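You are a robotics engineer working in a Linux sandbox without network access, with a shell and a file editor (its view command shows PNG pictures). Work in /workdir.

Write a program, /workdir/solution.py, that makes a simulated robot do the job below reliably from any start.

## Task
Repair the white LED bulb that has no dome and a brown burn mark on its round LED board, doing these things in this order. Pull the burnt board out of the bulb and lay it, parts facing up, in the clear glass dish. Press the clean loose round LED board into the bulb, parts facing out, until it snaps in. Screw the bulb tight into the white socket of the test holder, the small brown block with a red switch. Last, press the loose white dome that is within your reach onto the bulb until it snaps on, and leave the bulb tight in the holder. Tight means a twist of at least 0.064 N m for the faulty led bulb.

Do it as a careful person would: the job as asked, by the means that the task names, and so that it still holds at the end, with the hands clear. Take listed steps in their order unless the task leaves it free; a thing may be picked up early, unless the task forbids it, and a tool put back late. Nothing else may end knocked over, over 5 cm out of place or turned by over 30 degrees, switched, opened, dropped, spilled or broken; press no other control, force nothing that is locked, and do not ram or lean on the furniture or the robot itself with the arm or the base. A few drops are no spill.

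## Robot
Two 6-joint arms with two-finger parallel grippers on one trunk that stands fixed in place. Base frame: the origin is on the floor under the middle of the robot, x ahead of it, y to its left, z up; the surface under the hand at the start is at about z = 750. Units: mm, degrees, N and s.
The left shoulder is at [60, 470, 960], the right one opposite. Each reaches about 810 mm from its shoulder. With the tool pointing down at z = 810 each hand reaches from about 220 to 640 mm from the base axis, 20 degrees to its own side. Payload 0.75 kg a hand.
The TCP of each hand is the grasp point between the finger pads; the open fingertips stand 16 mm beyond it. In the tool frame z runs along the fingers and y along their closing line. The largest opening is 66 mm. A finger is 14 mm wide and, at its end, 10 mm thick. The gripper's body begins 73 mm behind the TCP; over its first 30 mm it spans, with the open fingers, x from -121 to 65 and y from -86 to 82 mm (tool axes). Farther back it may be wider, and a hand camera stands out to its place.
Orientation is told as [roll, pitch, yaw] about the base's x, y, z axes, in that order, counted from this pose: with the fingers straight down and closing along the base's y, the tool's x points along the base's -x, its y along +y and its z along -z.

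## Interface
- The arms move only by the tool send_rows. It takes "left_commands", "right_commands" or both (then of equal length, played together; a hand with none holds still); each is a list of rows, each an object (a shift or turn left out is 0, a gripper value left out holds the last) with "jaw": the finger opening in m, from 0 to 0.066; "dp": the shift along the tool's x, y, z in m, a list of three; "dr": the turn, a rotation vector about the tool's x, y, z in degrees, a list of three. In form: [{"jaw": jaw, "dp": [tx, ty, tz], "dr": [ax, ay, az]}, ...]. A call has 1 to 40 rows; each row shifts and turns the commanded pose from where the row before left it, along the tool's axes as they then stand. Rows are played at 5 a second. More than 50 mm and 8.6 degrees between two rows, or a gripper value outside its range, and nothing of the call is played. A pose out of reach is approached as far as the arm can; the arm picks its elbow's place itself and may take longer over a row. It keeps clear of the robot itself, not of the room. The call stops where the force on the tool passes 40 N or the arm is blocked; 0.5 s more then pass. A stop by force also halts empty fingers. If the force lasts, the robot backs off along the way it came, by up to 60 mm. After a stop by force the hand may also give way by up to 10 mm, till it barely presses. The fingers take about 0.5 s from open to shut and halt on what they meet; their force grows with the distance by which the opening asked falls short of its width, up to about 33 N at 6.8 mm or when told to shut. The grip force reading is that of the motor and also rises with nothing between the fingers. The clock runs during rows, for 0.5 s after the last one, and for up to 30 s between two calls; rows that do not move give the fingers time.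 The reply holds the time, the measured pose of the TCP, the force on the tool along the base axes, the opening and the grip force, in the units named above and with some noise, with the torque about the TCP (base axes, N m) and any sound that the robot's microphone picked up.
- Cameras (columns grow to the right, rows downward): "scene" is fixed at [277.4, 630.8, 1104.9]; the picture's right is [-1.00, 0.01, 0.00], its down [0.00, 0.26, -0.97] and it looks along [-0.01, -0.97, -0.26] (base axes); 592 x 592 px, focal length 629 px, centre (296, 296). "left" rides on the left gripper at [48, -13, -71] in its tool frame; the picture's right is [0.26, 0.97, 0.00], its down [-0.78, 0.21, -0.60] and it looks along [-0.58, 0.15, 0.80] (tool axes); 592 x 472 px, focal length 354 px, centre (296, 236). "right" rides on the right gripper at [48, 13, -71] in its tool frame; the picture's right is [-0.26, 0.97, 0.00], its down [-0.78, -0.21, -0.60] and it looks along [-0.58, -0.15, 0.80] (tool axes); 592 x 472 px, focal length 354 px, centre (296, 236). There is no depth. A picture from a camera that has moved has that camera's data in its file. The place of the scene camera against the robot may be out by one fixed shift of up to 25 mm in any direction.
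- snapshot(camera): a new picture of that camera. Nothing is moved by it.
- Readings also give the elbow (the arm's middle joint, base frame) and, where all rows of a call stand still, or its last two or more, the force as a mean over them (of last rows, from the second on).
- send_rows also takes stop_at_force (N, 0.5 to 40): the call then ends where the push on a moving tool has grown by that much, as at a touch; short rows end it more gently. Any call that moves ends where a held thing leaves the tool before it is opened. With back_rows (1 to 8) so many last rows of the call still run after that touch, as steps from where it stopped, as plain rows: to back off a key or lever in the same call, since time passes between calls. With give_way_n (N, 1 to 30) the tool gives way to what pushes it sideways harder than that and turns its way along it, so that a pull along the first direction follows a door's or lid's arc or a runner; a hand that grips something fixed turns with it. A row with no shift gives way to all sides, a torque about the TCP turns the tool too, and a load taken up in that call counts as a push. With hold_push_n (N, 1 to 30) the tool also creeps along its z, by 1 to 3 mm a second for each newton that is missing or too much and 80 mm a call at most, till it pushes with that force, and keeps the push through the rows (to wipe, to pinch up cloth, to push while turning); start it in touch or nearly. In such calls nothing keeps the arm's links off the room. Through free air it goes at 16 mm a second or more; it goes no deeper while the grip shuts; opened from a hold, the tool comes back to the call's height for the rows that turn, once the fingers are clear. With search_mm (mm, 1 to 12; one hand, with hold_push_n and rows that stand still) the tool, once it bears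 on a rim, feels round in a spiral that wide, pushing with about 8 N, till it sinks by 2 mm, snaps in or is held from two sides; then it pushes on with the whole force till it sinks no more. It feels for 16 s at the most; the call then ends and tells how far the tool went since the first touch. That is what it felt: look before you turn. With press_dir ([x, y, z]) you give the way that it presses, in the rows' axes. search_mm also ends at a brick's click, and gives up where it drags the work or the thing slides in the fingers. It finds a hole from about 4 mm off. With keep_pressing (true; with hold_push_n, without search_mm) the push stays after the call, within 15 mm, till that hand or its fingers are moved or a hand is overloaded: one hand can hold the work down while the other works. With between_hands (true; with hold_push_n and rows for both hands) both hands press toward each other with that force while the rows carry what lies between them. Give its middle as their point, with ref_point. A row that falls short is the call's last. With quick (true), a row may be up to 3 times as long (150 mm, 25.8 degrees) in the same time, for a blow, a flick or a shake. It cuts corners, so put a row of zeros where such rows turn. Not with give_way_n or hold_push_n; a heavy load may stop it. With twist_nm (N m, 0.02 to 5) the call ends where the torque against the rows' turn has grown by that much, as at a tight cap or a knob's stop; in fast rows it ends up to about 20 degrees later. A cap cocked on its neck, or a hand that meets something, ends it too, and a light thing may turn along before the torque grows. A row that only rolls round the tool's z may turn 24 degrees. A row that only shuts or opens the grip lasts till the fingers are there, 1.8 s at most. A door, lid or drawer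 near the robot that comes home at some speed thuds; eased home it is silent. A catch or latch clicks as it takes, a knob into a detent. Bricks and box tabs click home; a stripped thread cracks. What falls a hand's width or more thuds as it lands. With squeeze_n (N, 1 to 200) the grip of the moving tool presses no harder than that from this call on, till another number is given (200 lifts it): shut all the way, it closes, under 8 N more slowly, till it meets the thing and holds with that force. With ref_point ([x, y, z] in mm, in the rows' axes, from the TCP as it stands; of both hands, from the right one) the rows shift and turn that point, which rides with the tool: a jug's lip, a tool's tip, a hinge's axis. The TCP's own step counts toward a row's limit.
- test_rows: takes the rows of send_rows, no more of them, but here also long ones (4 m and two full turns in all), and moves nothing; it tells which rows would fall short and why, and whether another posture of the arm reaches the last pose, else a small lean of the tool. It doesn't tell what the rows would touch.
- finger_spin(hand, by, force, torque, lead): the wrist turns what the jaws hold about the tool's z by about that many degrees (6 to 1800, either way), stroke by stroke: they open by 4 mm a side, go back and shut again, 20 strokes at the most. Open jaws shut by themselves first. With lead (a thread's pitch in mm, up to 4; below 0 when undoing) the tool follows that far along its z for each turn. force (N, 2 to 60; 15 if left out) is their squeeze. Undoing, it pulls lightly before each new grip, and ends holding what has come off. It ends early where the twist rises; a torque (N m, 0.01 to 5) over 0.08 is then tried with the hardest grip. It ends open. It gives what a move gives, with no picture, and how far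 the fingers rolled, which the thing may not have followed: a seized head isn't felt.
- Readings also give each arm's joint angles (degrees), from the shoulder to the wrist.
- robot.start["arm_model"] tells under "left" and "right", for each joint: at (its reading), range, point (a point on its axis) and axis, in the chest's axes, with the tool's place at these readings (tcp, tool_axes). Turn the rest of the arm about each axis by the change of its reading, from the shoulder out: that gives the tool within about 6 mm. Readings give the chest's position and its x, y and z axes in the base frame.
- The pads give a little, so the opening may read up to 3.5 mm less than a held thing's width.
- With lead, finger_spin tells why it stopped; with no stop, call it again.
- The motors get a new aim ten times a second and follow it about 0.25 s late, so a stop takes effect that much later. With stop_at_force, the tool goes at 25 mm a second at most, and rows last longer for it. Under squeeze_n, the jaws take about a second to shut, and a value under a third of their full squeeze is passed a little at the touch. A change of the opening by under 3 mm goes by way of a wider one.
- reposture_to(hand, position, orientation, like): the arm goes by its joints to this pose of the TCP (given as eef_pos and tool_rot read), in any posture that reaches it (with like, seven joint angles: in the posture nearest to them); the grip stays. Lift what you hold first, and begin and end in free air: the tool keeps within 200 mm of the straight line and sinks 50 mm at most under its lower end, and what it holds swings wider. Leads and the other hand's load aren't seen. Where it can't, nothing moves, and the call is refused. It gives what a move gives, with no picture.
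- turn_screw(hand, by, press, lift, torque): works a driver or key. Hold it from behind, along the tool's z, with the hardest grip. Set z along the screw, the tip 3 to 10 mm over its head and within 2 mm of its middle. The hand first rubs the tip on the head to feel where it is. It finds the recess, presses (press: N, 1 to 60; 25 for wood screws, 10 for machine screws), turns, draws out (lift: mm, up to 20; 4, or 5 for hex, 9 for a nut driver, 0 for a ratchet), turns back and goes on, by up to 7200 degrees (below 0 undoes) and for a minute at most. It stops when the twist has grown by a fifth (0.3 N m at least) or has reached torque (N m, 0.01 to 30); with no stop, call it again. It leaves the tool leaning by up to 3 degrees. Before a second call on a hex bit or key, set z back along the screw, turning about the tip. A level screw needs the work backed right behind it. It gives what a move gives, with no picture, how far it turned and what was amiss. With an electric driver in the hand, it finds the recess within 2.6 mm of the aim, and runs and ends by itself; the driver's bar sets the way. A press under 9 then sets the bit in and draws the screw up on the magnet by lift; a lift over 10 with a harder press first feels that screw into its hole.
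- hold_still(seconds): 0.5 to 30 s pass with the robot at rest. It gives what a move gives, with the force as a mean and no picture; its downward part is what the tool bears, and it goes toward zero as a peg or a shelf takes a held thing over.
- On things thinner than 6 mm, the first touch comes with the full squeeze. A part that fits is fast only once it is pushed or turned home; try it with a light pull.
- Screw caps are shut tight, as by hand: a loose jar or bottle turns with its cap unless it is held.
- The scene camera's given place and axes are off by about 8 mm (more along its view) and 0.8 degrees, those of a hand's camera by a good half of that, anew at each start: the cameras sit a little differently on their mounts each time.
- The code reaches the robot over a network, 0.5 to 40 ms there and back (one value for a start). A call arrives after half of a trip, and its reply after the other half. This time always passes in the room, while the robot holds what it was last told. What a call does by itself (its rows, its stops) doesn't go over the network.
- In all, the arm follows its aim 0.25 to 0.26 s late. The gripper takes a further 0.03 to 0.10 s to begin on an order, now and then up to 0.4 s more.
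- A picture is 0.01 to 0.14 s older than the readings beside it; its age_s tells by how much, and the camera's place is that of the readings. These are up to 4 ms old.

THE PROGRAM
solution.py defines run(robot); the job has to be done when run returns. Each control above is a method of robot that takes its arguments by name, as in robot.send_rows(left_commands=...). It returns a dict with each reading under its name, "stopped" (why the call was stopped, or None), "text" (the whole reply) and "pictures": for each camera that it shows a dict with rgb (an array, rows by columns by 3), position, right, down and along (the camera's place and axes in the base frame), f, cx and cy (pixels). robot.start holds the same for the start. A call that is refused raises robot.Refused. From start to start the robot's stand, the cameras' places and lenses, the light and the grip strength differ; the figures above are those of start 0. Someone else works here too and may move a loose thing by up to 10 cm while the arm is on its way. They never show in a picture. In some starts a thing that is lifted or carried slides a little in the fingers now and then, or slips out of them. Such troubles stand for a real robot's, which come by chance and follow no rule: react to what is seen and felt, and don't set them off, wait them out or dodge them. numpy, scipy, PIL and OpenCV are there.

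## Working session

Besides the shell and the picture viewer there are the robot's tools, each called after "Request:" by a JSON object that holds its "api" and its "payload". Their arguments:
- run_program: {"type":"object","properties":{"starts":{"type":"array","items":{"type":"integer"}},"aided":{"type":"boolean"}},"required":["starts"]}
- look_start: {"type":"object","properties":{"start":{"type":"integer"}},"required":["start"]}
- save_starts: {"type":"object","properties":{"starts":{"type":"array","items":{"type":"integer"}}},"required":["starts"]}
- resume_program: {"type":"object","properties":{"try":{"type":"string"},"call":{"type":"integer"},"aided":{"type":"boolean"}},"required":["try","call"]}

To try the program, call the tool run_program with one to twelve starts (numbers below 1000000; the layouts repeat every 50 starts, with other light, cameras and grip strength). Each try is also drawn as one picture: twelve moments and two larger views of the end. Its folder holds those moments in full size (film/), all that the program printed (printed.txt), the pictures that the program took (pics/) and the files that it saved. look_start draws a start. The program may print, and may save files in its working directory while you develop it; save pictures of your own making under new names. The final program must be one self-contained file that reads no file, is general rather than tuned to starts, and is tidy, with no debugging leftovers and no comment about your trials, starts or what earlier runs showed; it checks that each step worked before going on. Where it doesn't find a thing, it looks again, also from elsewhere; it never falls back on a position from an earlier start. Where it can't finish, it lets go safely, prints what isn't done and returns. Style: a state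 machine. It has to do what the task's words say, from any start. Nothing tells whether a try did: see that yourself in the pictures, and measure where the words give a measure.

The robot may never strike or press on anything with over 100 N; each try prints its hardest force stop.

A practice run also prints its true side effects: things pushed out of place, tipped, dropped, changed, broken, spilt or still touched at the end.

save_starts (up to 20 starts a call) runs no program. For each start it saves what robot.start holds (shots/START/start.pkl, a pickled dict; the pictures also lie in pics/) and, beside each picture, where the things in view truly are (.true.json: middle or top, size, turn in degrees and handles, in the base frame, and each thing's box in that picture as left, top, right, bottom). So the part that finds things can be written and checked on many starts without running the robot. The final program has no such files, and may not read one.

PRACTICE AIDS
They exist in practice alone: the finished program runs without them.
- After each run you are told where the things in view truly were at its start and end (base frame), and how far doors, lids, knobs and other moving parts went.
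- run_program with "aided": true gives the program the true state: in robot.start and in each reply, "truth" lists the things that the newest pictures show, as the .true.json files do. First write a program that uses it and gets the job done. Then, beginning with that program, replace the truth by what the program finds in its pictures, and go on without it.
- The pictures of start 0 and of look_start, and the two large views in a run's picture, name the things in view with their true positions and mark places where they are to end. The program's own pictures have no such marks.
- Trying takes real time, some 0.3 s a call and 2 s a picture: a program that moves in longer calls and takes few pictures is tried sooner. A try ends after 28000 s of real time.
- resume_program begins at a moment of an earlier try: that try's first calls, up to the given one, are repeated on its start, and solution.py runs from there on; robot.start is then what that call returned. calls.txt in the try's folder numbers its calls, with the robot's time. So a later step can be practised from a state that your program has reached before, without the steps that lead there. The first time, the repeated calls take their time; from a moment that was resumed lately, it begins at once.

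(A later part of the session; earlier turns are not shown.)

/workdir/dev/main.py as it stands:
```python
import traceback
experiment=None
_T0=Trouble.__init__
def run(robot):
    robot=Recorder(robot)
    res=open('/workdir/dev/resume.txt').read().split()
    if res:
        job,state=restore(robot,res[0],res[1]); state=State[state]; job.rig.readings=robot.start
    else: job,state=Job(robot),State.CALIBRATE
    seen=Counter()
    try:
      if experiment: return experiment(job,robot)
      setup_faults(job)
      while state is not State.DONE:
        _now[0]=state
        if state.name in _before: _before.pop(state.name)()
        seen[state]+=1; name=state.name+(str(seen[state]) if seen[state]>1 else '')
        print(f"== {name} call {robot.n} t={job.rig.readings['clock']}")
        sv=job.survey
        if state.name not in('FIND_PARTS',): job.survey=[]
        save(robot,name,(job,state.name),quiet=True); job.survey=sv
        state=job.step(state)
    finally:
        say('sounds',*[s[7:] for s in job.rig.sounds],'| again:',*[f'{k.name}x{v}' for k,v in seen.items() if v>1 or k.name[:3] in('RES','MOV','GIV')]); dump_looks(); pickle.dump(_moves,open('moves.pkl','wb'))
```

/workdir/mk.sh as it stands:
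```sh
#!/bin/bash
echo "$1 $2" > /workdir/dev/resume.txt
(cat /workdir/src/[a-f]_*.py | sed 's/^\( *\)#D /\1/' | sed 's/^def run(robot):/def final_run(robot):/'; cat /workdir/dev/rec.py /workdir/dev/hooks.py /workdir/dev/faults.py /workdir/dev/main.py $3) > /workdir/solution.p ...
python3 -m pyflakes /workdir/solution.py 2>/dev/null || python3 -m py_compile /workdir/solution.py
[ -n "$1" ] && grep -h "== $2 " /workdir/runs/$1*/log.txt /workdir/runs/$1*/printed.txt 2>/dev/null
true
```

Request:
{"api": "resume_program", "payload": {"try": "057_start72", "call": 200, "aided": true}}

```text
start 72: the program ran to its end; ended at 643 s after 483 calls; force stops 2, the hardest at 40 N; side effects: none; picture: runs/058_start72/film.png
truly, at the start (base frame, mm): faulty led bulb middle [370.0, 50.0, 786.0], turned -90.0 degrees; faulty led board middle [370.0, 50.0, 827.0], turned -90.0 degrees; glass dish middle [370.0, -150.0, 763.0], turned -90.0 degrees; bulb test holder middle [547.0, 220.0, 775.0], turned -90.0 degrees; bulb diffuser middle [360.0, 170.0, 768.0], turned -90.0 degrees; new led board middle [350.0, -50.0, 757.0], turned -90.0 degrees; bulb test switch middle [546.0, 186.0, 778.0], turned to -12.0 degrees (shut -12.0, open 12.0); bulb test holder cord middle [541.0, 329.0, 767.0]; black crocodile clip middle [523.0, -39.0, 754.0], turned 176.0 degrees; hot air wand middle [624.0, 260.0, 780.0], turned 90.0 degrees; green hook clip middle [539.0, 5.0, 753.0], turned 99.0 degrees; yellow hook clip middle [551.0, 7.0, 753.0], turned 96.0 degrees; usb lead socket middle [577.0, 24.0, 754.0], turned 95.0 degrees; red hook clip middle [565.0, -4.0, 753.0], turned 103.0 degrees; bulb test holder plug middle [565.0, 402.0, 781.0], turned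 0.0 degrees; red lead plug middle [587.0, -5.0, 754.0], turned 104.0 degrees
truly, at the end (base frame, mm): faulty led bulb middle [547.0, 250.0, 812.0], turned 138.0 degrees; faulty led board middle [373.0, -152.0, 761.0], turned -112.0 degrees; glass dish middle [370.0, -150.0, 763.0], turned -90.0 degrees; bulb test holder middle [547.0, 220.0, 775.0], turned -90.0 degrees; black crocodile clip middle [523.0, -39.0, 754.0], turned 176.0 degrees; green hook clip middle [539.0, 5.0, 753.0], turned 99.0 degrees; yellow hook clip middle [551.0, 7.0, 753.0], turned 96.0 degrees; red hook clip middle [565.0, -4.0, 753.0], turned 103.0 degrees; usb lead socket middle [577.0, 24.0, 754.0], turned 95.0 degrees; red lead plug middle [587.0, -5.0, 754.0], turned 104.0 degrees; bulb test switch middle [546.0, 186.0, 778.0], turned to -12.0 degrees (shut -12.0, open 12.0); bulb diffuser middle [547.0, 250.0, 868.0], turned -80.0 degrees; green hook clip lead middle [621.0, -150.0, 752.0]; yellow hook clip lead middle [625.0, -147.0, 752.0]; hot air hose middle [686.0, 9.0, 765.0]; usb lead socket lead middle [648.0, -120.0, 752.0]
truly, parts that move: bulb test switch turns from -12 (shut) to 12 (open) degrees: -12 at the start, -12 to -12 on the way, -12 at the end
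  borne 13.2 [-9.4, -0.1, 7.1]
  borne 12.3 [-9.5, 0.2, 8.4]
Could not set the bulb in the socket: the bulb does not come to rest in the socket.
searched socket 1 [ 59.9 -30.1  -0. ] 0
Could not set the bulb in the socket: the left hand was stopped in row 4 (left hand): the force on the tool passed its limit at 40 N (the readings are from after the stop); the commanded pose is now the measured one.
Could not set the bulb in the socket: the left hand was stopped in row 4 (left hand): the force on the tool passed its limit at 40 N (the readings are from after the stop); the commanded pose is now the measured one.
  borne 10.5 [-10.2, 3.8, 9.9]
  borne 1.2 [-16.4, 6.6, 19.0]
slid bulb [ 0.9  0.1 -9.9] [-2. -0. -5.]
slid bulb [ 0.2 -2.  -7.3] [ 1. -1.  0.]
FAULT ghost DOME -40 80
slid dome [1.6 1.6 0.4] [ 1. -9.  0.]
slid dome [-0.5  0.2 -6.2] [ 1. -2.  0.]
sounds pop snap snap | again: SET_BULBx4 RECOVERx3 FIND_SOCKETx4 HOLD_BULBx3 SCREW_BULBx2 RESEAT_BULBx1
```

```bash
cd /workdir; ./mk.sh 057_start71 RECOVER
```

```text
== RECOVER call 115 t=104.8
```

Request:
{"api": "resume_program", "payload": {"try": "057_start71", "call": 115, "aided": true}}

```text
start 71: the program ran to its end; ended at 581 s after 501 calls; force stops 0; side effects: none; picture: runs/059_start71/film.png
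truly, at the start (base frame, mm): faulty led bulb middle [420.0, 50.0, 786.0], turned -90.0 degrees; faulty led board middle [420.0, 50.0, 827.0], turned -90.0 degrees; glass dish middle [420.0, -150.0, 763.0], turned -90.0 degrees; bulb test holder middle [597.0, 220.0, 775.0], turned -90.0 degrees; new led board middle [400.0, -50.0, 757.0], turned -90.0 degrees; bulb diffuser middle [410.0, 170.0, 768.0], turned -90.0 degrees; black crocodile clip middle [573.0, -39.0, 754.0], turned 176.0 degrees; green hook clip middle [589.0, 5.0, 753.0], turned 99.0 degrees; yellow hook clip middle [601.0, 7.0, 753.0], turned 96.0 degrees; red hook clip middle [615.0, -4.0, 753.0], turned 103.0 degrees; bulb test switch middle [596.0, 186.0, 778.0], turned to -12.0 degrees (shut -12.0, open 12.0); usb lead socket middle [627.0, 24.0, 754.0], turned 95.0 degrees; red lead plug middle [637.0, -5.0, 754.0], turned 104.0 degrees; green hook clip lead middle [671.0, -150.0, 752.0]; yellow hook clip lead middle [675.0, -147.0, 752.0]; bulb test holder cord middle [591.0, 329.0, 767.0]
truly, at the end (base frame, mm): faulty led bulb middle [597.0, 250.0, 812.0], turned 99.0 degrees; faulty led board middle [422.0, -151.0, 761.0], turned -84.0 degrees; glass dish middle [420.0, -150.0, 763.0], turned -90.0 degrees; bulb test holder middle [597.0, 220.0, 775.0], turned -90.0 degrees; bulb diffuser middle [597.0, 250.0, 868.0], turned -88.0 degrees; driver chip middle [583.0, -470.0, 751.0], turned -50.0 degrees; bulb test holder cord middle [591.0, 329.0, 767.0]; bulb test holder plug middle [615.0, 402.0, 781.0], turned 0.0 degrees; red probe lead middle [605.0, -488.0, 753.0]; red tester clip middle [634.0, -348.0, 755.0], turned -98.0 degrees; tweezers middle [579.0, -578.0, 755.0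], turned 76.0 degrees; black probe lead middle [646.0, -381.0, 754.0]; red probe plug middle [645.0, -376.0, 754.0], turned -98.0 degrees; tweezer leaf middle [581.0, -591.0, 754.0], turned to -0.0 degrees (shut 0.0, open 4.0); bulb test switch middle [596.0, 186.0, 778.0], turned to -12.0 degrees (shut -12.0, open 12.0); black tester clip middle [646.0, -290.0, 755.0], turned -56.0 degrees
truly, parts that move: bulb test switch turns from -12 (shut) to 12 (open) degrees: -12 at the start, -12 to -12 on the way, -12 at the end; white cupboard door turns from 0 (shut) to 100 (open) degrees: 0 at the start, 0 to 0 on the way, 0 at the end; tweezer leaf turns from 0 (shut) to 4 (open) degrees: -0 at the start, -0 to -0 on the way, -0 at the end
The burnt board has slipped out of the right hand.
searched burnt board 1 [ 0.   0.1 -0.6] 0
Could not lay the burnt board in the dish: the burnt board does not lie in the dish.
searched burnt board 1 [  -5.5 -198.6  -67.5] 1
Could not lay the burnt board in the dish: the burnt board does not lie in the dish.
searched burnt board 1 [  -4.8 -200.   -67.8] 1
Could not lay the burnt board in the dish: the burnt board does not lie in the dish.
searched burnt board 1 [  -5.8 -199.3  -68.3] 1
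FAULT dropped clean board at [390.8 -29.7 871. ]
Could not press the clean board into the bulb: lost.
The clean board has slipped out of the right hand.
searched clean board 1 [-14.9 -47.4 -71.8] 0
  borne 0.6 [-26.9, 11.1, 19.6]
FAULT dropped dome at [402.  167.7 883.5]
Could not press the dome onto the bulb: lost.
The dome has slipped out of the left hand.
searched dome 1 [-48.9 -20.4   0.4] 1
sounds pop thud snap thud snap | again: RECOVERx6 PICK_BURNTx4 LAY_BOARDx4 PICK_CLEANx2 PRESS_BOARDx2 PICK_DOMEx2 PRESS_DOMEx2
```

```bash
cd /workdir && ls && wc -l src/*.py && cat final.sh mk.sh lg.sh && cat dev/faults.txt
```

```text
__pycache__
an3.py
an4.py
ba.py
chk.py
chk2.py
crop.py
dev
ed.py
final.sh
fit.py
grid.py
kin.py
lg.sh
mk.sh
mont.py
pics
rep.py
runs
sheet.py
shots
solution.py
solution_v1.py
src
src_old
src_v1
src_v2
src_v3
start0
t.py
t2.py
tab.py
v
  104 src/a_geometry.py
  320 src/b_arm.py
  182 src/c_calibration.py
  342 src/d_vision.py
  135 src/e_space.py
  691 src/f_job.py
 1774 total
#!/bin/bash
cat /workdir/src/[a-f]_*.py | grep -v '^ *#D ' > /workdir/solution.py
python3 -m py_compile /workdir/solution.py; python3 -m pyflakes /workdir/solution.py 2>/dev/null; wc -l /workdir/solution.py
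#!/bin/bash
echo "$1 $2" > /workdir/dev/resume.txt
(cat /workdir/src/[a-f]_*.py | sed 's/^\( *\)#D /\1/' | sed 's/^def run(robot):/def final_run(robot):/'; cat /workdir/dev/rec.py /workdir/dev/hooks.py /workdir/dev/faults.py /workdir/dev/main.py $3) > /workdir/solution.py
python3 -m pyflakes /workdir/solution.py 2>/dev/null || python3 -m py_compile /workdir/solution.py
[ -n "$1" ] && grep -h "== $2 " /workdir/runs/$1*/log.txt /workdir/runs/$1*/printed.txt 2>/dev/null
true
#!/bin/bash
# compact log of a run
cat /workdir/runs/$1*/log.txt | sed -n "/== ${2:-}/,\$p" | grep -v 'File\|\^\^\|^    [a-z]' | grep -v "${3:-XXXX}" | cut -c1-170 | awk '/^   \[/{split($0,a,"]"); sub(/ *\[ */,"",a[1]); n=split(a[1],b," "); printf "%s(%.1f) ", b[n], sqrt(b[1]^2+b[2]^2); f=1; next} {if(f)print ""; f=0; print}'
{70:[('hover','PRESS_BOARD'),('hover','PRESS_DOME')],
 71:[('drop','PRESS_BOARD',0.6),('drop','PRESS_DOME',0.3)],
 72:[('ghost','PICK_DOME','DOME',-40,80)],
}
```

```bash
cd /workdir && cat src/f_job.py
```

```text
# ---------------------------------------------------------------------------
# The job
# ---------------------------------------------------------------------------
# Poses of the left hand as x, y, z, roll, pitch, yaw; the right hand's are their mirror images.
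PARKED = (280, 380, 1000, 0, 0, 0)
SURVEY = [(290, 170, 1010, 0, 22, 0), (340, 30, 960, -15, 18, 25), (400, 120, 930, 0, -5, -20),
          (330, 90, 920, 25, 10, -60), (380, 220, 950, -25, 20, 40), (330, 150, 900, -10, 5, 65),
          (390, 60, 900, -35, 0, -10), (400, 200, 990, 10, 25, -35), (300, 230, 930, 0, 0, 0),
          (400, 140, 890, -20, -25, 10)]
CLOSE_UP, BETWEEN_FINGERS, BESIDE_FINGERS = 150.0, (0.0, -0.25), (0.52, -0.47)
SEARCH_DISTANCE = 300.0
SEARCH_OFFSETS = [(0, 0), (0, 90), (0, -90), (-80, 0), (80, 0), (0, 190), (0, -190)]
PINCH_JAW, PINCH_HEIGHT = 24.0, 3.0
NECK_POINT, NECK_PAD, NECK_WIDTH = np.array([0.0, 0.0, -40.0]), np.array([3.45, 0.0, 9.0]), 37.0
DOME_GRIP_HEIGHT = 5.0
DISH_FLOOR = 3.0
BULB_SET_IN, BULB_SCREWED_IN, BULB_SUNK = 19.0, 24.0, 29.0
STROKE, SCREW_SQUEEZE, END_TWIST, TIGHT = 130.0, 12, 0.2, 0.064
ASIDE = np.vstack([np.zeros(3), 0.8 * circle(4)])
ELBOW_ROOM = 120.0
TRIES = 6


class State(Enum):
    CALIBRATE = "calibrate the arms"
    FIND_PARTS = "find the parts"
    FIND_SOCKET = "measure where the socket is"
    HOLD_BULB = "take hold of the bulb"
    MOVE_BULB = "move the bulb out of the other hand's way"
    PULL_BOARD = "pull the burnt board out of the bulb"
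    PICK_BURNT = "pick up the burnt board"
    LAY_BOARD = "lay the burnt board in the dish"
    PICK_CLEAN = "pick up the clean board"
    PRESS_BOARD = "press the clean board into the bulb"
    SET_BULB = "set the bulb in the socket"
    RESEAT_BULB = "set the bulb straight in the socket"
    SCREW_BULB = "screw the bulb tight"
    PICK_DOME = "pick up the dome"
    PRESS_DOME = "press the dome onto the bulb"
    RECOVER = "take stock after a trouble"
    GIVE_UP = "let go and report"
    DONE = "finish"


STEPS = (State.CALIBRATE, State.FIND_PARTS, State.FIND_SOCKET, State.PULL_BOARD, State.LAY_BOARD,
         State.PRESS_BOARD, State.SET_BULB, State.SCREW_BULB, State.PRESS_DOME)
BESIDE_BULB = (State.PICK_BURNT, State.LAY_BOARD, State.PICK_CLEAN)
AT_HOLDER = (State.SET_BULB, State.RESEAT_BULB, State.SCREW_BULB, State.PRESS_DOME)


def preset(arm, values):
    x, y, z, roll, pitch, yaw = values
    side = -arm.chain.mirror
    axes = Rotation.from_euler("xyz", [side * roll, pitch, side * yaw], degrees=True).as_matrix()
    return Pose(np.array([x, side * y, z], float), axes @ TOOL_DOWN)


def holding(axes, pad, point):
    """The tool's pose that brings a point of its frame to a point in the room."""
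    return Pose(point - axes @ pad, axes)


def backed(pose, distance):
    return pose.shifted(-distance * pose.R[:, 2])


def expect(condition, complaint):
    if not condition:
        raise Trouble(complaint)


class Job:
    """The left hand holds the bulb and fits it and the dome; the right hand changes the board."""

    def __init__(self, robot):
        self.rig = Rig(robot)
        self.left, self.right = Arm(self.rig, "left"), Arm(self.rig, "right")
        self.space = Space([self.left, self.right])
        self.places, self.loads = self.space.places, self.space.loads
        self.survey = []
        self.least_width, self.homes = {}, {}
        self.astray = set()  # parts that may lie tilted or on something else
        self.done, self.visits = set(), Counter()
        self.over_bulb = self.screwing = None

    # -- looking -------------------------------------------------------------
    def look(self, arm):
        arm.rest()
        view = arm.look()
        if arm in self.loads:
            part, in_hand = self.loads[arm]
            balls = placed(part.balls, in_hand)
            ways = unit(np.array([way for way in product((-1, 0, 1), repeat=3) if any(way)]))
            view.cover = np.vstack([balls[:, :3] + balls[:, 3:] * way for way in ways])
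        return view

    def look_at(self, arm, point, distance, slope=BETWEEN_FINGERS):
        options = []
        for side, lean in product(range(0, 360, 20), (-20, 0, 20)):
            pose = arm.viewpoint(point, tool_axes(side, lean), distance, slope)
            options.append((abs(lean) / 10 + arm.pose.gap(pose)[1] / 25, [pose]))
        self.space.travel(arm, self.space.choose(arm, options, arm.width)[0])
        return self.look(arm)

    def find(self, part, views):
        """The pose of a part, or None. One that has gone astray may also lie on the bulb."""
        level = self.space.bench + part.level
        if part not in self.astray:
            return detect(part, views, level, self.places)
        if part is BULB:
            return detect(part, views, self.set_in()[2] - 3, self.places, LANDED) or detect(part, views, level, self.places)
        bulb = self.where(BULB)
        found = part in TWINS and board_in(views, bulb)
        found = found or detect(part, views, bulb.p[2] + part.level, self.places, ON_RIM)
        if found and norm(found.p - bulb.p) < BULB_RADIUS + 5:
            return found
        return detect(part, views, level, self.places, LANDED)

    def search(self, arm, part, around):
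        """Look for a part from high up, round a place and farther out."""
        views, slope = [], BESIDE_FINGERS if arm in self.loads else BETWEEN_FINGERS
        for x, y in SEARCH_OFFSETS:
            with suppress(NoRoom):
                views.append(self.look_at(arm, around + [x, y, 0], SEARCH_DISTANCE, slope))
                found = self.find(part, views[-1:]) or self.find(part, views)
                if found:
                    #D say('searched', part.name, len(views), found.p - around, round(found.tilt))
                    return found
        raise Trouble(f"the {part.name} is not to be seen")

    def inspect(self, arm, part, plan):
        """Look at a part from close by till it is where it is expected. `plan` gives (viewpoint, grasp)."""
        if part in self.astray:
            self.places[part] = self.search(arm, part, self.places[part].p)
        from_afar = None
        for _ in range(5):
            expected = self.places[part]
            viewpoint, grasp = plan(expected)
            self.space.travel(arm, viewpoint)
            close = self.find(part, [self.look(arm)]) or from_afar
            found = self.places[part] = close or self.search(arm, part, expected.p)
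            if norm(found.p - expected.p) < 10 and (part.face is None or found.gap(expected)[1] < 12):
                if close:
                    return grasp.shifted(found.p - expected.p) if part is DOME else found @ expected.inverse() @ grasp
                from_afar = found
        raise Trouble(f"the {part.name} does not stay in one place")

    def check_load(self, arm):
        """Measure how the held part lies between the fingers."""
        part, in_hand = self.loads[arm]
        arm.rest()
        found, support = track(part, arm.look(), arm.pose @ in_hand)
        expect(support > 0.45, f"the {part.name} does not show in the hand")
        self.loads[arm] = (part, arm.pose.inverse() @ found)
        return self.loads[arm][1]

    # -- handling ------------------------------------------------------------
    def where(self, part):
        held = (arm.pose @ in_hand for arm, (load, in_hand) in self.loads.items() if load is part)
        return next(held, None) or self.places[part]

    def park(self, arm):
        self.space.travel(arm, preset(arm, PARKED))

    def take(self, arm, part, place, widths, squeeze=200):
        arm.grip(0, squeeze)
        expect(widths[0] < arm.width < widths[1], f"the fingers did not close on the {part.name}")
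        self.least_width[arm] = widths[0]
        self.homes.setdefault(part, place)
        self.loads[arm] = (part, arm.pose.inverse() @ place)
        self.places.pop(part, None)

    def let_go(self, arm, width):
        part, in_hand = self.loads.pop(arm)
        self.places[part] = arm.pose @ in_hand
        arm.grip(width)

    def insert(self, arm, goal, centred, clear, push, below, sound=None):
        """Lower a load to its seat while it is centred, till a sound is heard or the hand presses on it.

        It is free of the seat from `clear` mm up. There the aim may run `push` mm ahead of it,
        and it may go `below` mm too deep.
        """
        since, point = len(self.rig.sounds), self.loads[arm][1].p
        offset, pressed, bias = arm.pose.place(point) - goal.place(point), 0.0, arm.bias
        for _ in range(60):
            #D print(f"   {offset} pressed {pressed:.1f} F {arm.reading('ft_force')} ang {arm.pose.gap(goal)[1]:.1f}")
            stalled = pressed > (push if offset[2] < 3 else max(push, 10))
            if stalled or offset[2] < -below or (sound and self.rig.heard(sound, since)):
                break
            astray = norm(offset[:2]) / centred
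            ready = astray < 1 + 0.3 * abs(offset[2] - clear) + pressed / 20
            down = (1.5 if pressed < 6 and abs(offset[2] - clear) < 6 else 3.0) * ready
            arm.nudge(np.r_[-0.7 * offset[:2] * (astray > 0.4), -down], goal.R)
            before, offset = offset, arm.pose.place(point) - goal.place(point)
            pressed = max(0.0, pressed + down + offset[2] - before[2])
        arm.bias = bias

    def set_down(self, arm, goal, centred, clear, push, below):
        self.insert(arm, goal, centred, clear, push, below)
        arm.relax()

    def snap_in(self, arm, seat, height, opening):
        """Press the load into its seat and let go. Where it catches on the rim, try again a little aside."""
        part = self.loads[arm][0]
        for aside in ASIDE:
            since = len(self.rig.sounds)
            self.insert(arm, self.hover(arm, seat.shifted(aside), height), 0.7, 4, 24, 4, "snap")
            if self.rig.heard("snap", since):
                self.let_go(arm, opening)
                arm.relax()
                arm.move(arm.pose.shifted(UP * 35), 7)
                self.places[part] = seat
                self.astray.add(part)
                expect(not self.rig.heard("pop", since), f"the {part.name} came loose again")
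                return
        raise Trouble(f"the {part.name} does not snap in")

    def plan_pinch(self, part, place):
        """Viewpoint and grasp for the capacitor of a board, with the fingers clear of the inductor."""
        face = place @ Pose(part.face * UP)
        across = deg(bearing(INDUCTOR - CAPACITOR))
        options = []
        for flip, skewed, lean in product((0, 180), (0, -12, 12, -22, 22), (-20, -10, 0, 10, 18, 26, 34, 42)):
            axes = face.R @ tool_axes(across + flip + skewed, lean)
            grasp = holding(axes, FINGERTIP, face.place(CAPACITOR + UP * (PINCH_HEIGHT + abs(lean) / 25)))
            viewpoint = self.right.viewpoint(face.p, axes, CLOSE_UP, BETWEEN_FINGERS)
            options.append((abs(skewed) / 8 + abs(lean - 26) / 3, [viewpoint, grasp, grasp.shifted(UP * 35)]))
        beneath = [other for other in (BULB, DISH) if norm((self.where(other).p - place.p)[:2]) < 25]
        return self.space.choose(self.right, options, PINCH_JAW, (part, *beneath))[:2]

    def pinch(self, grasp, part, face):
        self.right.jaw = PINCH_JAW
        self.right.move(grasp.shifted(UP * 16), 12)
        self.right.settle(grasp.shifted(UP * 16), 1.5, 3)
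        self.right.descend(grasp)
        self.take(self.right, part, face, (4.5, 9.5))

    def pick_board(self, part):
        self.right.jaw = JAW_OPEN
        grasp = self.inspect(self.right, part, lambda place: self.plan_pinch(part, place))
        self.pinch(grasp, part, self.places[part])
        self.right.move(grasp.shifted(UP * 35), 7)
        self.check_load(self.right)

    def plan_setting(self, arm, place, heights, touching, turns=range(-180, 180, 10)):
        """The hand's pose that puts its load at a place, turned as suits the arm best."""
        part, in_hand = self.loads[arm]
        place = place.spun((arm.pose @ in_hand).yaw - place.yaw)
        options = [(abs(angle) / 20, [(place.spun(angle) @ in_hand.inverse()).shifted(UP * height) for height in heights])
                   for angle in turns]
        return self.space.choose(arm, options, arm.width, touching)[0].shifted(-UP * heights[0]) @ in_hand

    def hover(self, arm, place, height):
        """Hold the load steady over a place, as it now lies in the hand. Returns the pose that sets it there."""
        for _ in range(3):
            before = self.loads[arm][1]
            goal = place @ before.inverse()
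            arm.move(goal.shifted(UP * height))
            arm.settle(goal.shifted(UP * height), 1.5, 2.5)
            if norm(self.check_load(arm).p - before.p) < 0.7:
                break
        return place @ self.loads[arm][1].inverse()

    def stand_on_bench(self, arm, away=0):
        """Set the load down with room round it, near where it came from but at least `away` mm from here."""
        part = self.loads[arm][0]
        home, here = np.r_[self.homes[part].p[:2], self.space.bench + part.level], self.where(part).p
        others = [self.where(other).p for other in {BULB, *self.places} - {part}]

        def cost(spot):
            return norm(spot - home) + 2 * max(0, ELBOW_ROOM - min(norm((spot - p)[:2]) for p in others))

        spots = [home + [x, y, 0] for x, y in product(range(-90, 91, 30), repeat=2)]
        for spot in sorted((spot for spot in spots if norm(spot - here) >= away), key=cost):
            with suppress(NoRoom):
                goal = self.plan_setting(arm, Pose(spot), (0, 30), (part,)) @ self.loads[arm][1].inverse()
                self.space.carry(arm, goal.shifted(UP * 30))
                arm.move(goal.shifted(UP * 12), 6)
                arm.relax()
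                return self.set_down(arm, goal, 3, 0, 2.5 if part is BULB else 6, 5)
        raise Trouble(f"there is no place to put the {part.name}")

    def put_away(self, arm):
        part = self.loads[arm][0]
        if self.where(part).p[2] > self.space.bench + part.level + 8:
            self.stand_on_bench(arm)
        self.let_go(arm, min(arm.width + 25, JAW_OPEN))
        self.astray.discard(part)
        self.withdraw(arm)

    def withdraw(self, arm):
        if arm.jaw == 0:
            arm.grip(min(arm.width + 16, JAW_OPEN))
        if arm.pose.p[2] < self.space.bench + 150:
            arm.move(backed(arm.pose, 45), 8)
        self.park(arm)

    # -- states --------------------------------------------------------------
    def calibrate(self):
        self.survey = []
        self.left.swing(self.left.solve(preset(self.left, PARKED)))
        for arm in (self.right, self.left):
            for values in SURVEY:
                arm.swing(arm.solve(preset(arm, values)))
                self.survey.append(self.look(arm))
            arm.swing(arm.solve(preset(arm, PARKED)))
        self.space.bench = Calibration([self.left, self.right], self.survey).bench
        self.done.add(State.CALIBRATE)
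< truncated lines 312-383 >
...])
        slid = (neck.shifted(UP * height) for height in (0, 3, -3, 6))
        found, support = best_fit(view, from_neck, slid, np.array([1, 1, 2, 3, 3, 3]), steady)
        found = found @ Pose(-NECK_POINT)
        #D free, fs = fit_outline([view], edges, found, np.array([2, 2, 2, 4, 4, 3]))
        #D print('  bulb', found.p, deg(found.R[:2, 2]), 'sup %.2f' % support, 'free', free.p - found.p, deg(free.R[:2, 2]), 'before', deg(neck.R[:2, 2]), tr(self.rig.robot, 'faulty led bulb'))
        expect(support > 0.5 and found.tilt < 10, "the bulb does not stand upright in the hand")
        self.loads[self.left] = (BULB, self.left.pose.inverse() @ found)
        return view

    def pull_board(self):
        right, since = self.right, len(self.rig.sounds)
        self.measure_bulb(BULB.edges)
        bulb = self.where(BULB)
        grasp = self.plan_pinch(BULB, bulb)[1]
        self.pinch(grasp, BURNT_BOARD, bulb @ Pose(BULB.face * UP))
        for height in (3, 6, 9, 13, 17):
            if not self.rig.heard("pop", since):
                right.move(grasp.shifted(UP * height), 30, free=False)
        right.move(grasp.shifted(UP * 35), 6)
        self.check_load(right)
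        self.done.add(State.PULL_BOARD)
        return State.LAY_BOARD

    def pick_burnt(self):
        self.pick_board(BURNT_BOARD)
        return State.LAY_BOARD

    def lay_board(self):
        right, dish = self.right, self.places[DISH]
        board = self.plan_setting(right, Pose(dish.p + UP * (DISH_FLOOR + BOARD_THICKNESS)), (0, 65), (DISH,))
        above = (board @ self.loads[right][1].inverse()).shifted(UP * 65)
        self.space.carry(right, above)
        self.places[DISH] = self.find(DISH, [self.look(right)]) or self.search(right, DISH, dish.p)
        if norm(self.places[DISH].p - dish.p) > 8:
            return State.LAY_BOARD
        if right.pose.gap(above)[0] > 30:
            self.space.carry(right, above)
        goal = self.hover(right, board, 35)
        right.move(goal.shifted(UP * 8), 6)
        right.relax()
        self.set_down(right, goal, 3, 0, 6, 5)
        self.let_go(right, PINCH_JAW)
        self.astray.add(BURNT_BOARD)
        right.move(right.pose.shifted(UP * 35), 7)
        right.jaw = JAW_OPEN
        view = self.look_at(right, board.p, 210)
        for part in (BURNT_BOARD, DISH):
            self.places[part] = self.find(part, [view]) or self.search(right, part, board.p)
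        board, dish = self.places[BURNT_BOARD], self.places[DISH]
        expect(norm((board.p - dish.p)[:2]) < 15 and board.tilt < 15, "the burnt board does not lie in the dish")
        self.done.add(State.LAY_BOARD)
        return self.next_state()

    def pick_clean(self):
        if CLEAN_BOARD in self.astray:
            self.pick_board(CLEAN_BOARD)
            self.put_away(self.right)
        self.measure_bulb(RIM_EDGES)
        self.pick_board(CLEAN_BOARD)
        return State.PRESS_BOARD

    def press_board(self):
        right = self.right
        seat = self.plan_setting(right, self.where(BULB) @ Pose(BULB.face * UP), (0, 30), (BULB,))
        self.space.carry(right, (seat @ self.loads[right][1].inverse()).shifted(UP * 25))
        self.snap_in(right, seat, 10, PINCH_JAW)
        view, bulb = self.measure_bulb(RIM_EDGES), self.where(BULB)
        found = board_in([view], bulb)
        expect(found, "the clean board does not sit in the bulb")
        self.loads[self.left] = (BULB, self.left.pose.inverse() @ bulb.spun(found.yaw - bulb.yaw))
        del self.places[CLEAN_BOARD]
        self.done.add(State.PRESS_BOARD)
        self.park(right)
        return State.SET_BULB

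    def set_bulb(self):
        left = self.left
        left.move(left.pose.shifted(UP * 30), 6)
        bulb = self.plan_setting(left, Pose(self.set_in()), (0, BULB_SET_IN + 30), (SOCKET,))
        goal = bulb @ self.loads[left][1].inverse()
        self.space.carry(left, goal.shifted(UP * (BULB_SET_IN + 20)))
        left.move(goal.shifted(UP * (BULB_SET_IN + 8)), 8)
        left.settle(goal.shifted(UP * (BULB_SET_IN + 8)), 1.5, 2.5)
        self.insert(left, goal, 0.8, BULB_SET_IN - 2, 2.5, 4)
        #D print('  depth', goal.p[2] - left.pose.p[2], tr(self.rig.robot, 'faulty led bulb'))
        seated = left.pose.p[2] - goal.p[2] < 9 and any(left.is_borne() for _ in range(2))
        left.relax()
        expect(seated, "the bulb does not come to rest in the socket")
        self.let_go(left, JAW_OPEN)
        self.done.add(State.SET_BULB)
        self.astray.add(BULB)
        left.move(backed(left.pose, 55), 8)
        return State.SCREW_BULB

    def set_in(self):
        """Where the bulb's rim is when its thread has just caught."""
        return self.places[SOCKET].p + UP * (BULB_HEIGHT - BULB_SET_IN)

    def plan_screwing(self):
        """The hand's pose round the bulb's rim at the start of a stroke."""
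        rim = self.set_in()
        toward_shoulder = unit(np.cross(UP, self.left.chain.shoulder - rim))
        options = []
        for lean, side in product((0, 2, 4, 6, 8, 10, 12), range(80, 200, 10)):
            grasp = Pose(rim, turn(toward_shoulder * rad(lean)) @ tool_axes(side))
            options.append((lean * 1.5, [grasp.spun(angle) for angle in np.linspace(0, STROKE, 5)]
                            + [backed(grasp, 25)]))
        return self.space.choose(self.left, options, JAW_OPEN, (BULB, SOCKET))[0]

    def look_into_socket(self):
        """Always from the same posture, so that the arm's errors cancel between the pictures."""
        left, viewpoint = self.left, backed(self.screwing, 30)
        left.jaw = JAW_OPEN
        if left.pose.gap(self.screwing)[0] > 45:
            self.space.travel(left, backed(viewpoint, 30).shifted(unit(left.chain.shoulder - viewpoint.p) * 15))
        left.move(viewpoint, 10)
        return self.look(left)

    def see_bulb(self):
        """Measure the bulb in the socket. Returns by how many degrees it has turned clockwise."""
        bulb = self.places[BULB]
        found = recognise(BULB, [self.look(self.left)], bulb, np.array([2, 2, 2, 0.5, 0.5, 2]))
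        expect(found, "the bulb does not show in the socket")
        self.places[BULB] = found
        return -deg(wrap(rad(found.yaw - bulb.yaw)))

    def reach_for_bulb(self):
        """Find the bulb in the socket and bring the open fingers round its rim. Returns that grasp."""
        left = self.left
        self.places[BULB] = Pose(self.set_in())
        found = bulb_near(self.look_into_socket(), self.set_in())
        expect(found, "the bulb does not show in the socket")
        #D print('  in socket', found.p - self.set_in(), deg(found.R[:2, 2]), tr(self.rig.robot, 'faulty led bulb'))
        self.places[BULB] = found
        grasp = Pose(found.p - 2 * UP, self.screwing.R)
        left.move(backed(grasp, 24), 10)
        left.settle(backed(grasp, 24), 1.2, 3)
        left.move(grasp, 5)
        return grasp

    def thread_has_caught(self):
        offset = self.places[BULB].p - self.places[SOCKET].p
        return norm(offset[:2]) < 3 and BULB_HEIGHT - offset[2] < BULB_SUNK - 2.5

    def reseat_bulb(self):
        left = self.left
        grasp = self.reach_for_bulb()
        left.settle(grasp, 1.0, 2)
        self.take(left, BULB, self.places[BULB], (2 * BULB_RADIUS - 6, 2 * BULB_RADIUS + 2), SCREW_SQUEEZE)
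        seat = Pose(self.set_in()).spun(self.where(BULB).yaw)
        left.move(left.pose.shifted(UP * (seat.p[2] + 9 - self.where(BULB).p[2])), 4, free=False)
        self.set_down(left, self.hover(left, seat, 9), 0.7, 3, 5, 1.5)
        self.let_go(left, JAW_OPEN)
        return State.SCREW_BULB

    def stroke(self, grasp):
        """Turn the bulb by one stroke. Returns the twist at which it held, or 0 if it ran freely."""
        left = self.left
        left.settle(grasp, 1.0, 2)
        left.roll(4, 4)
        free, twist = left.twist, 0.0
        left.grip(0, SCREW_SQUEEZE)
        expect(left.width > 2 * BULB_RADIUS - 6, "the fingers did not close on the bulb")
        try:
            left.roll(STROKE - 22, 8, twist_nm=END_TWIST)
        except Stopped:
            left.roll(12, 4)
            twist = left.twist - free
        left.jaw = JAW_OPEN
        left.roll(14, 3.5)  # Opening while it still turns, the hand cannot drag the bulb back.
        return twist

    def screw_bulb(self):
        left = self.left
        grasp = self.reach_for_bulb()
        if not self.thread_has_caught():
            return State.RESEAT_BULB
        for _ in range(10):
            twist = self.stroke(grasp)
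            turned = self.see_bulb()
            left.roll(deg(wrap(left.solve(grasp)[5] - left.joints[5])), 22)
            left.swing(left.solve(grasp))
            #D print(f"stroke: the bulb turned {turned:.0f} degrees, twist {twist:.2f} N m", self.rig.robot.T.get('faulty led bulb', {}).get('yaw'))
            if twist > 2 * TIGHT and abs(turned) < 8:
                break
        else:
            raise Trouble("the bulb does not come tight")
        found = bulb_near(self.look_into_socket(), self.set_in())
        expect(found, "the bulb does not show in the socket")
        self.places[BULB] = Pose(found.p)
        #D print('  tight', found.p - self.set_in(), tr(self.rig.robot, 'faulty led bulb'))
        expect(self.thread_has_caught() and self.set_in()[2] - found.p[2] > 2.5, "the bulb sticks before it is home")
        self.done.add(State.SCREW_BULB)
        return State.PICK_DOME

    def pick_dome(self):
        left, bulb = self.left, self.places[BULB]
        left.jaw = JAW_OPEN
        options = []
        for lean, side in product((0, -6, 6, -12, 12, -18, 18), range(0, 360, 10)):
            goal = holding(tool_axes(side, lean), FINGERTIP, bulb.p + UP * DOME_GRIP_HEIGHT)
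            options.append((abs(lean) / 3, [goal, goal.shifted(UP * 25)]))
        on_bulb = self.space.choose(left, options, JAW_OPEN, (BULB, SOCKET))[0]

        def plan(dome):
            options = []
            for angle in range(-180, 180, 10):
                axes = turn(UP * rad(angle)) @ on_bulb.R
                grasp = holding(axes, FINGERTIP, dome.p + UP * DOME_GRIP_HEIGHT)
                viewpoint = left.viewpoint(dome.p + UP * 12, axes, CLOSE_UP + 10, BETWEEN_FINGERS)
                options.append((abs(angle) / 20, [viewpoint, grasp, grasp.shifted(UP * 35)]))
            beneath = (BULB, SOCKET) if norm(dome.p - bulb.p) < 25 else ()
            return self.space.choose(left, options, JAW_OPEN, (DOME, *beneath))[:2]

        grasp = self.inspect(left, DOME, plan)
        left.move(grasp.shifted(UP * 28), 10)
        left.settle(grasp.shifted(UP * 28), 1.0, 3)
        left.descend(grasp)
        self.take(left, DOME, Pose(self.places[DOME].p), (2 * DOME_RADIUS - 9, 2 * DOME_RADIUS + 2), 20)
        left.move(grasp.shifted(UP * 35), 7)
        self.check_load(left)
        return State.PRESS_DOME

    def press_dome(self):
        left, bulb = self.left, self.places[BULB]
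        seat = self.plan_setting(left, bulb, (0, 25), (BULB, SOCKET))
        self.space.carry(left, (seat @ self.loads[left][1].inverse()).shifted(UP * 18))
        self.snap_in(left, seat, 15, JAW_OPEN)
        found, support = fit_outline([self.look(left)], dome_edges, seat, np.array([2, 2, 1, 1, 1, 0.01]))
        #D print('  dome', found.p - seat.p, round(support, 2))
        expect(support > 0.35 and norm(found.p - seat.p) < 4, "the dome does not sit on the bulb")
        self.done.add(State.PRESS_DOME)
        self.park(left)
        return State.DONE

    def note_slip(self, arm):
        """Guess where a lost load has landed: on the bench, or on the bulb or the socket."""
        part, in_hand = self.loads.pop(arm)
        print(f"The {part.name} has slipped out of the {arm.hand} hand.")
        point, seat = arm.pose.place(in_hand.p), self.set_in() if part is BULB else self.where(BULB).p
        on_seat = norm((point - seat)[:2]) < 20
        self.places[part] = Pose(np.r_[point[:2], seat[2] if on_seat else self.space.bench + part.level])
        self.astray.add(part)
        if part is BULB and on_seat:
            self.done.add(State.SET_BULB)

    def recover(self):
        """Notice what the hands have lost, put down what is to be gripped anew, and get into free air."""
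        if self.rig.heard("pop", 0):
            self.done.add(State.PULL_BOARD)
        for arm in (self.right, self.left):
            arm.rest()
            if arm in self.loads and arm.width < self.least_width[arm]:
                self.note_slip(arm)
            if self.space.holds(arm, BULB) and State.SET_BULB in self.done:
                self.let_go(arm, JAW_OPEN)
            elif self.space.holds(arm, BURNT_BOARD) and State.PULL_BOARD not in self.done:
                self.let_go(arm, PINCH_JAW)
            if arm not in self.loads:
                self.withdraw(arm)
            elif arm is self.right or State.PRESS_BOARD in self.done:
                arm.move(arm.pose.shifted(UP * 45), 6)
                self.put_away(arm)
        return self.next_state()

    def give_up(self):
        for arm in (self.right, self.left):
            with suppress(Trouble):
                if arm in self.loads:
                    self.put_away(arm)
                else:
                    self.withdraw(arm)
        for state in STEPS:
            if state not in self.done:
                print(f"Not done: {state.value}.")
        return State.DONE

    # -- the machine ---------------------------------------------------------
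    def next_state(self):
        """Where the job goes on, told from what is done and what the hands hold."""
        step = next((state for state in STEPS if state not in self.done), State.DONE)
        if step in (State.PULL_BOARD, State.PRESS_BOARD, State.SET_BULB) and not self.space.holds(self.left, BULB):
            return State.HOLD_BULB
        needs = {State.LAY_BOARD: (self.right, BURNT_BOARD, State.PICK_BURNT),
                 State.PRESS_BOARD: (self.right, CLEAN_BOARD, State.PICK_CLEAN),
                 State.PRESS_DOME: (self.left, DOME, State.PICK_DOME)}
        if step in needs and not self.space.holds(*needs[step][:2]):
            return needs[step][2]
        return step

    def step(self, state):
        self.visits[state] += 1
        if self.visits[state] > TRIES * (3 if state is State.RECOVER else 1):
            return State.GIVE_UP
        try:
            return getattr(self, state.name.lower())()
        except (Trouble, np.linalg.LinAlgError, cv2.error) as trouble:
            print(f"Could not {state.value}: {trouble}.")
            if state in AT_HOLDER:
                self.done.discard(State.FIND_SOCKET)
            crowded = isinstance(trouble, NoRoom) and state in BESIDE_BULB and self.space.holds(self.left, BULB)
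            return State.MOVE_BULB if crowded else State.RECOVER


def run(robot):
    job, state = Job(robot), State.CALIBRATE
    while state is not State.DONE:
        state = job.step(state)
```

```bash
cd /workdir && sed -n 308,388p src/f_job.py
```

```text
                self.survey.append(self.look(arm))
            arm.swing(arm.solve(preset(arm, PARKED)))
        self.space.bench = Calibration([self.left, self.right], self.survey).bench
        self.done.add(State.CALIBRATE)
        return State.FIND_PARTS

    def find_parts(self):
        seekers = {SOCKET: self.left, BULB: self.right, DOME: self.left, CLEAN_BOARD: self.right, DISH: self.right}
        for part in seekers:
            found = self.find(part, self.survey)
            if found:
                self.places[part] = found
        for part, arm in seekers.items():
            if part not in self.places:
                around = preset(arm, (350, 90, self.space.bench + part.level, 0, 0, 0)).p
                self.places[part] = self.search(arm, part, around)
                self.park(arm)
            self.space.socket_x = self.places[SOCKET].p[0]
        self.done.add(State.FIND_PARTS)
        return State.FIND_SOCKET

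    def find_socket(self):
        """Measure the socket, or the bulb in it, from where the hand will turn the bulb."""
        left, part = self.left, BULB if State.SET_BULB in self.done else SOCKET
        if left in self.loads:
            self.put_away(left)
        self.screwing = self.plan_screwing()
        view = self.look_into_socket()
        found = bulb_near(view, self.set_in()) if part is BULB else recognise(SOCKET, [view], self.places[SOCKET])
        if not found:
            self.places[part] = self.search(left, part, self.places[part].p)
            self.places[SOCKET] = Pose(np.r_[self.places[part].p[:2], self.space.bench + SOCKET_HEIGHT])
            return State.FIND_SOCKET
        self.places[part] = Pose(found.p)
        self.done.add(State.FIND_SOCKET)
        if part is SOCKET:
            self.park(left)
        return self.next_state()

    def hold_bulb(self):
        left, right = self.left, self.right
        left.jaw = right.jaw = JAW_OPEN
        pinch = self.inspect(right, BULB, lambda place: self.plan_pinch(BULB, place))
        bulb, self.over_bulb = self.places[BULB], right.pose
        options = []
        for side, lean in product(range(30, 220, 6), (66, 58, 50)):
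            grasp = holding(tool_axes(side, lean), NECK_PAD, bulb.place(NECK_POINT))
            options.append((abs(side - 120) / 20 + abs(lean - 66) / 2,
                            [grasp, backed(grasp, 25), backed(grasp, 50).shifted(UP * 10)]))
        grasp, _, standoff = self.space.choose(left, options, JAW_OPEN, (BULB,), pinch)
        self.space.travel(left, standoff)
        for goal in (backed(grasp, 40), grasp):
            left.move(goal, 8)
            left.settle(goal)
            found = recognise(BULB, [self.look(right)], bulb)
            expect(found and norm(found.p - bulb.p) < 2, "the bulb has moved")
        self.take(left, BULB, bulb, (NECK_WIDTH - 4, NECK_WIDTH + 4))
        left.relax()
        self.measure_bulb(BULB.edges, 2.0)
        return self.next_state()

    def move_bulb(self):
        self.park(self.right)
        self.stand_on_bench(self.left, 25)
        self.homes[BULB] = self.where(BULB)
        self.over_bulb = self.plan_pinch(BULB, self.where(BULB))[0]
        return self.next_state()

    def measure_bulb(self, edges, slide=0.4):
        """See from above how the held bulb has swung about its neck or slid along it."""
        self.right.jaw = JAW_OPEN
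        if self.right.pose.gap(self.over_bulb)[0] > 15:
            self.space.travel(self.right, self.over_bulb)
        view, neck = self.look(self.right), self.where(BULB) @ Pose(NECK_POINT)
        from_neck = edges - np.r_[NECK_POINT, [0] * 6]
        steady = fit_outline([view], from_neck, neck, np.r_[[slide] * 3, 3, 3, 3])
        slid = (neck.shifted(UP * height) for height in (0, 3, -3, 6))
        found, support = best_fit(view, from_neck, slid, np.array([1, 1, 2, 3, 3, 3]), steady)
        found = found @ Pose(-NECK_POINT)
        #D free, fs = fit_outline([view], edges, found, np.array([2, 2, 2, 4, 4, 3]))
        #D print('  bulb', found.p, deg(found.R[:2, 2]), 'sup %.2f' % support, 'free', free.p - found.p, deg(free.R[:2, 2]), 'before', deg(neck.R[:2, 2]), tr(self.rig.robot, 'faulty led bulb'))
```

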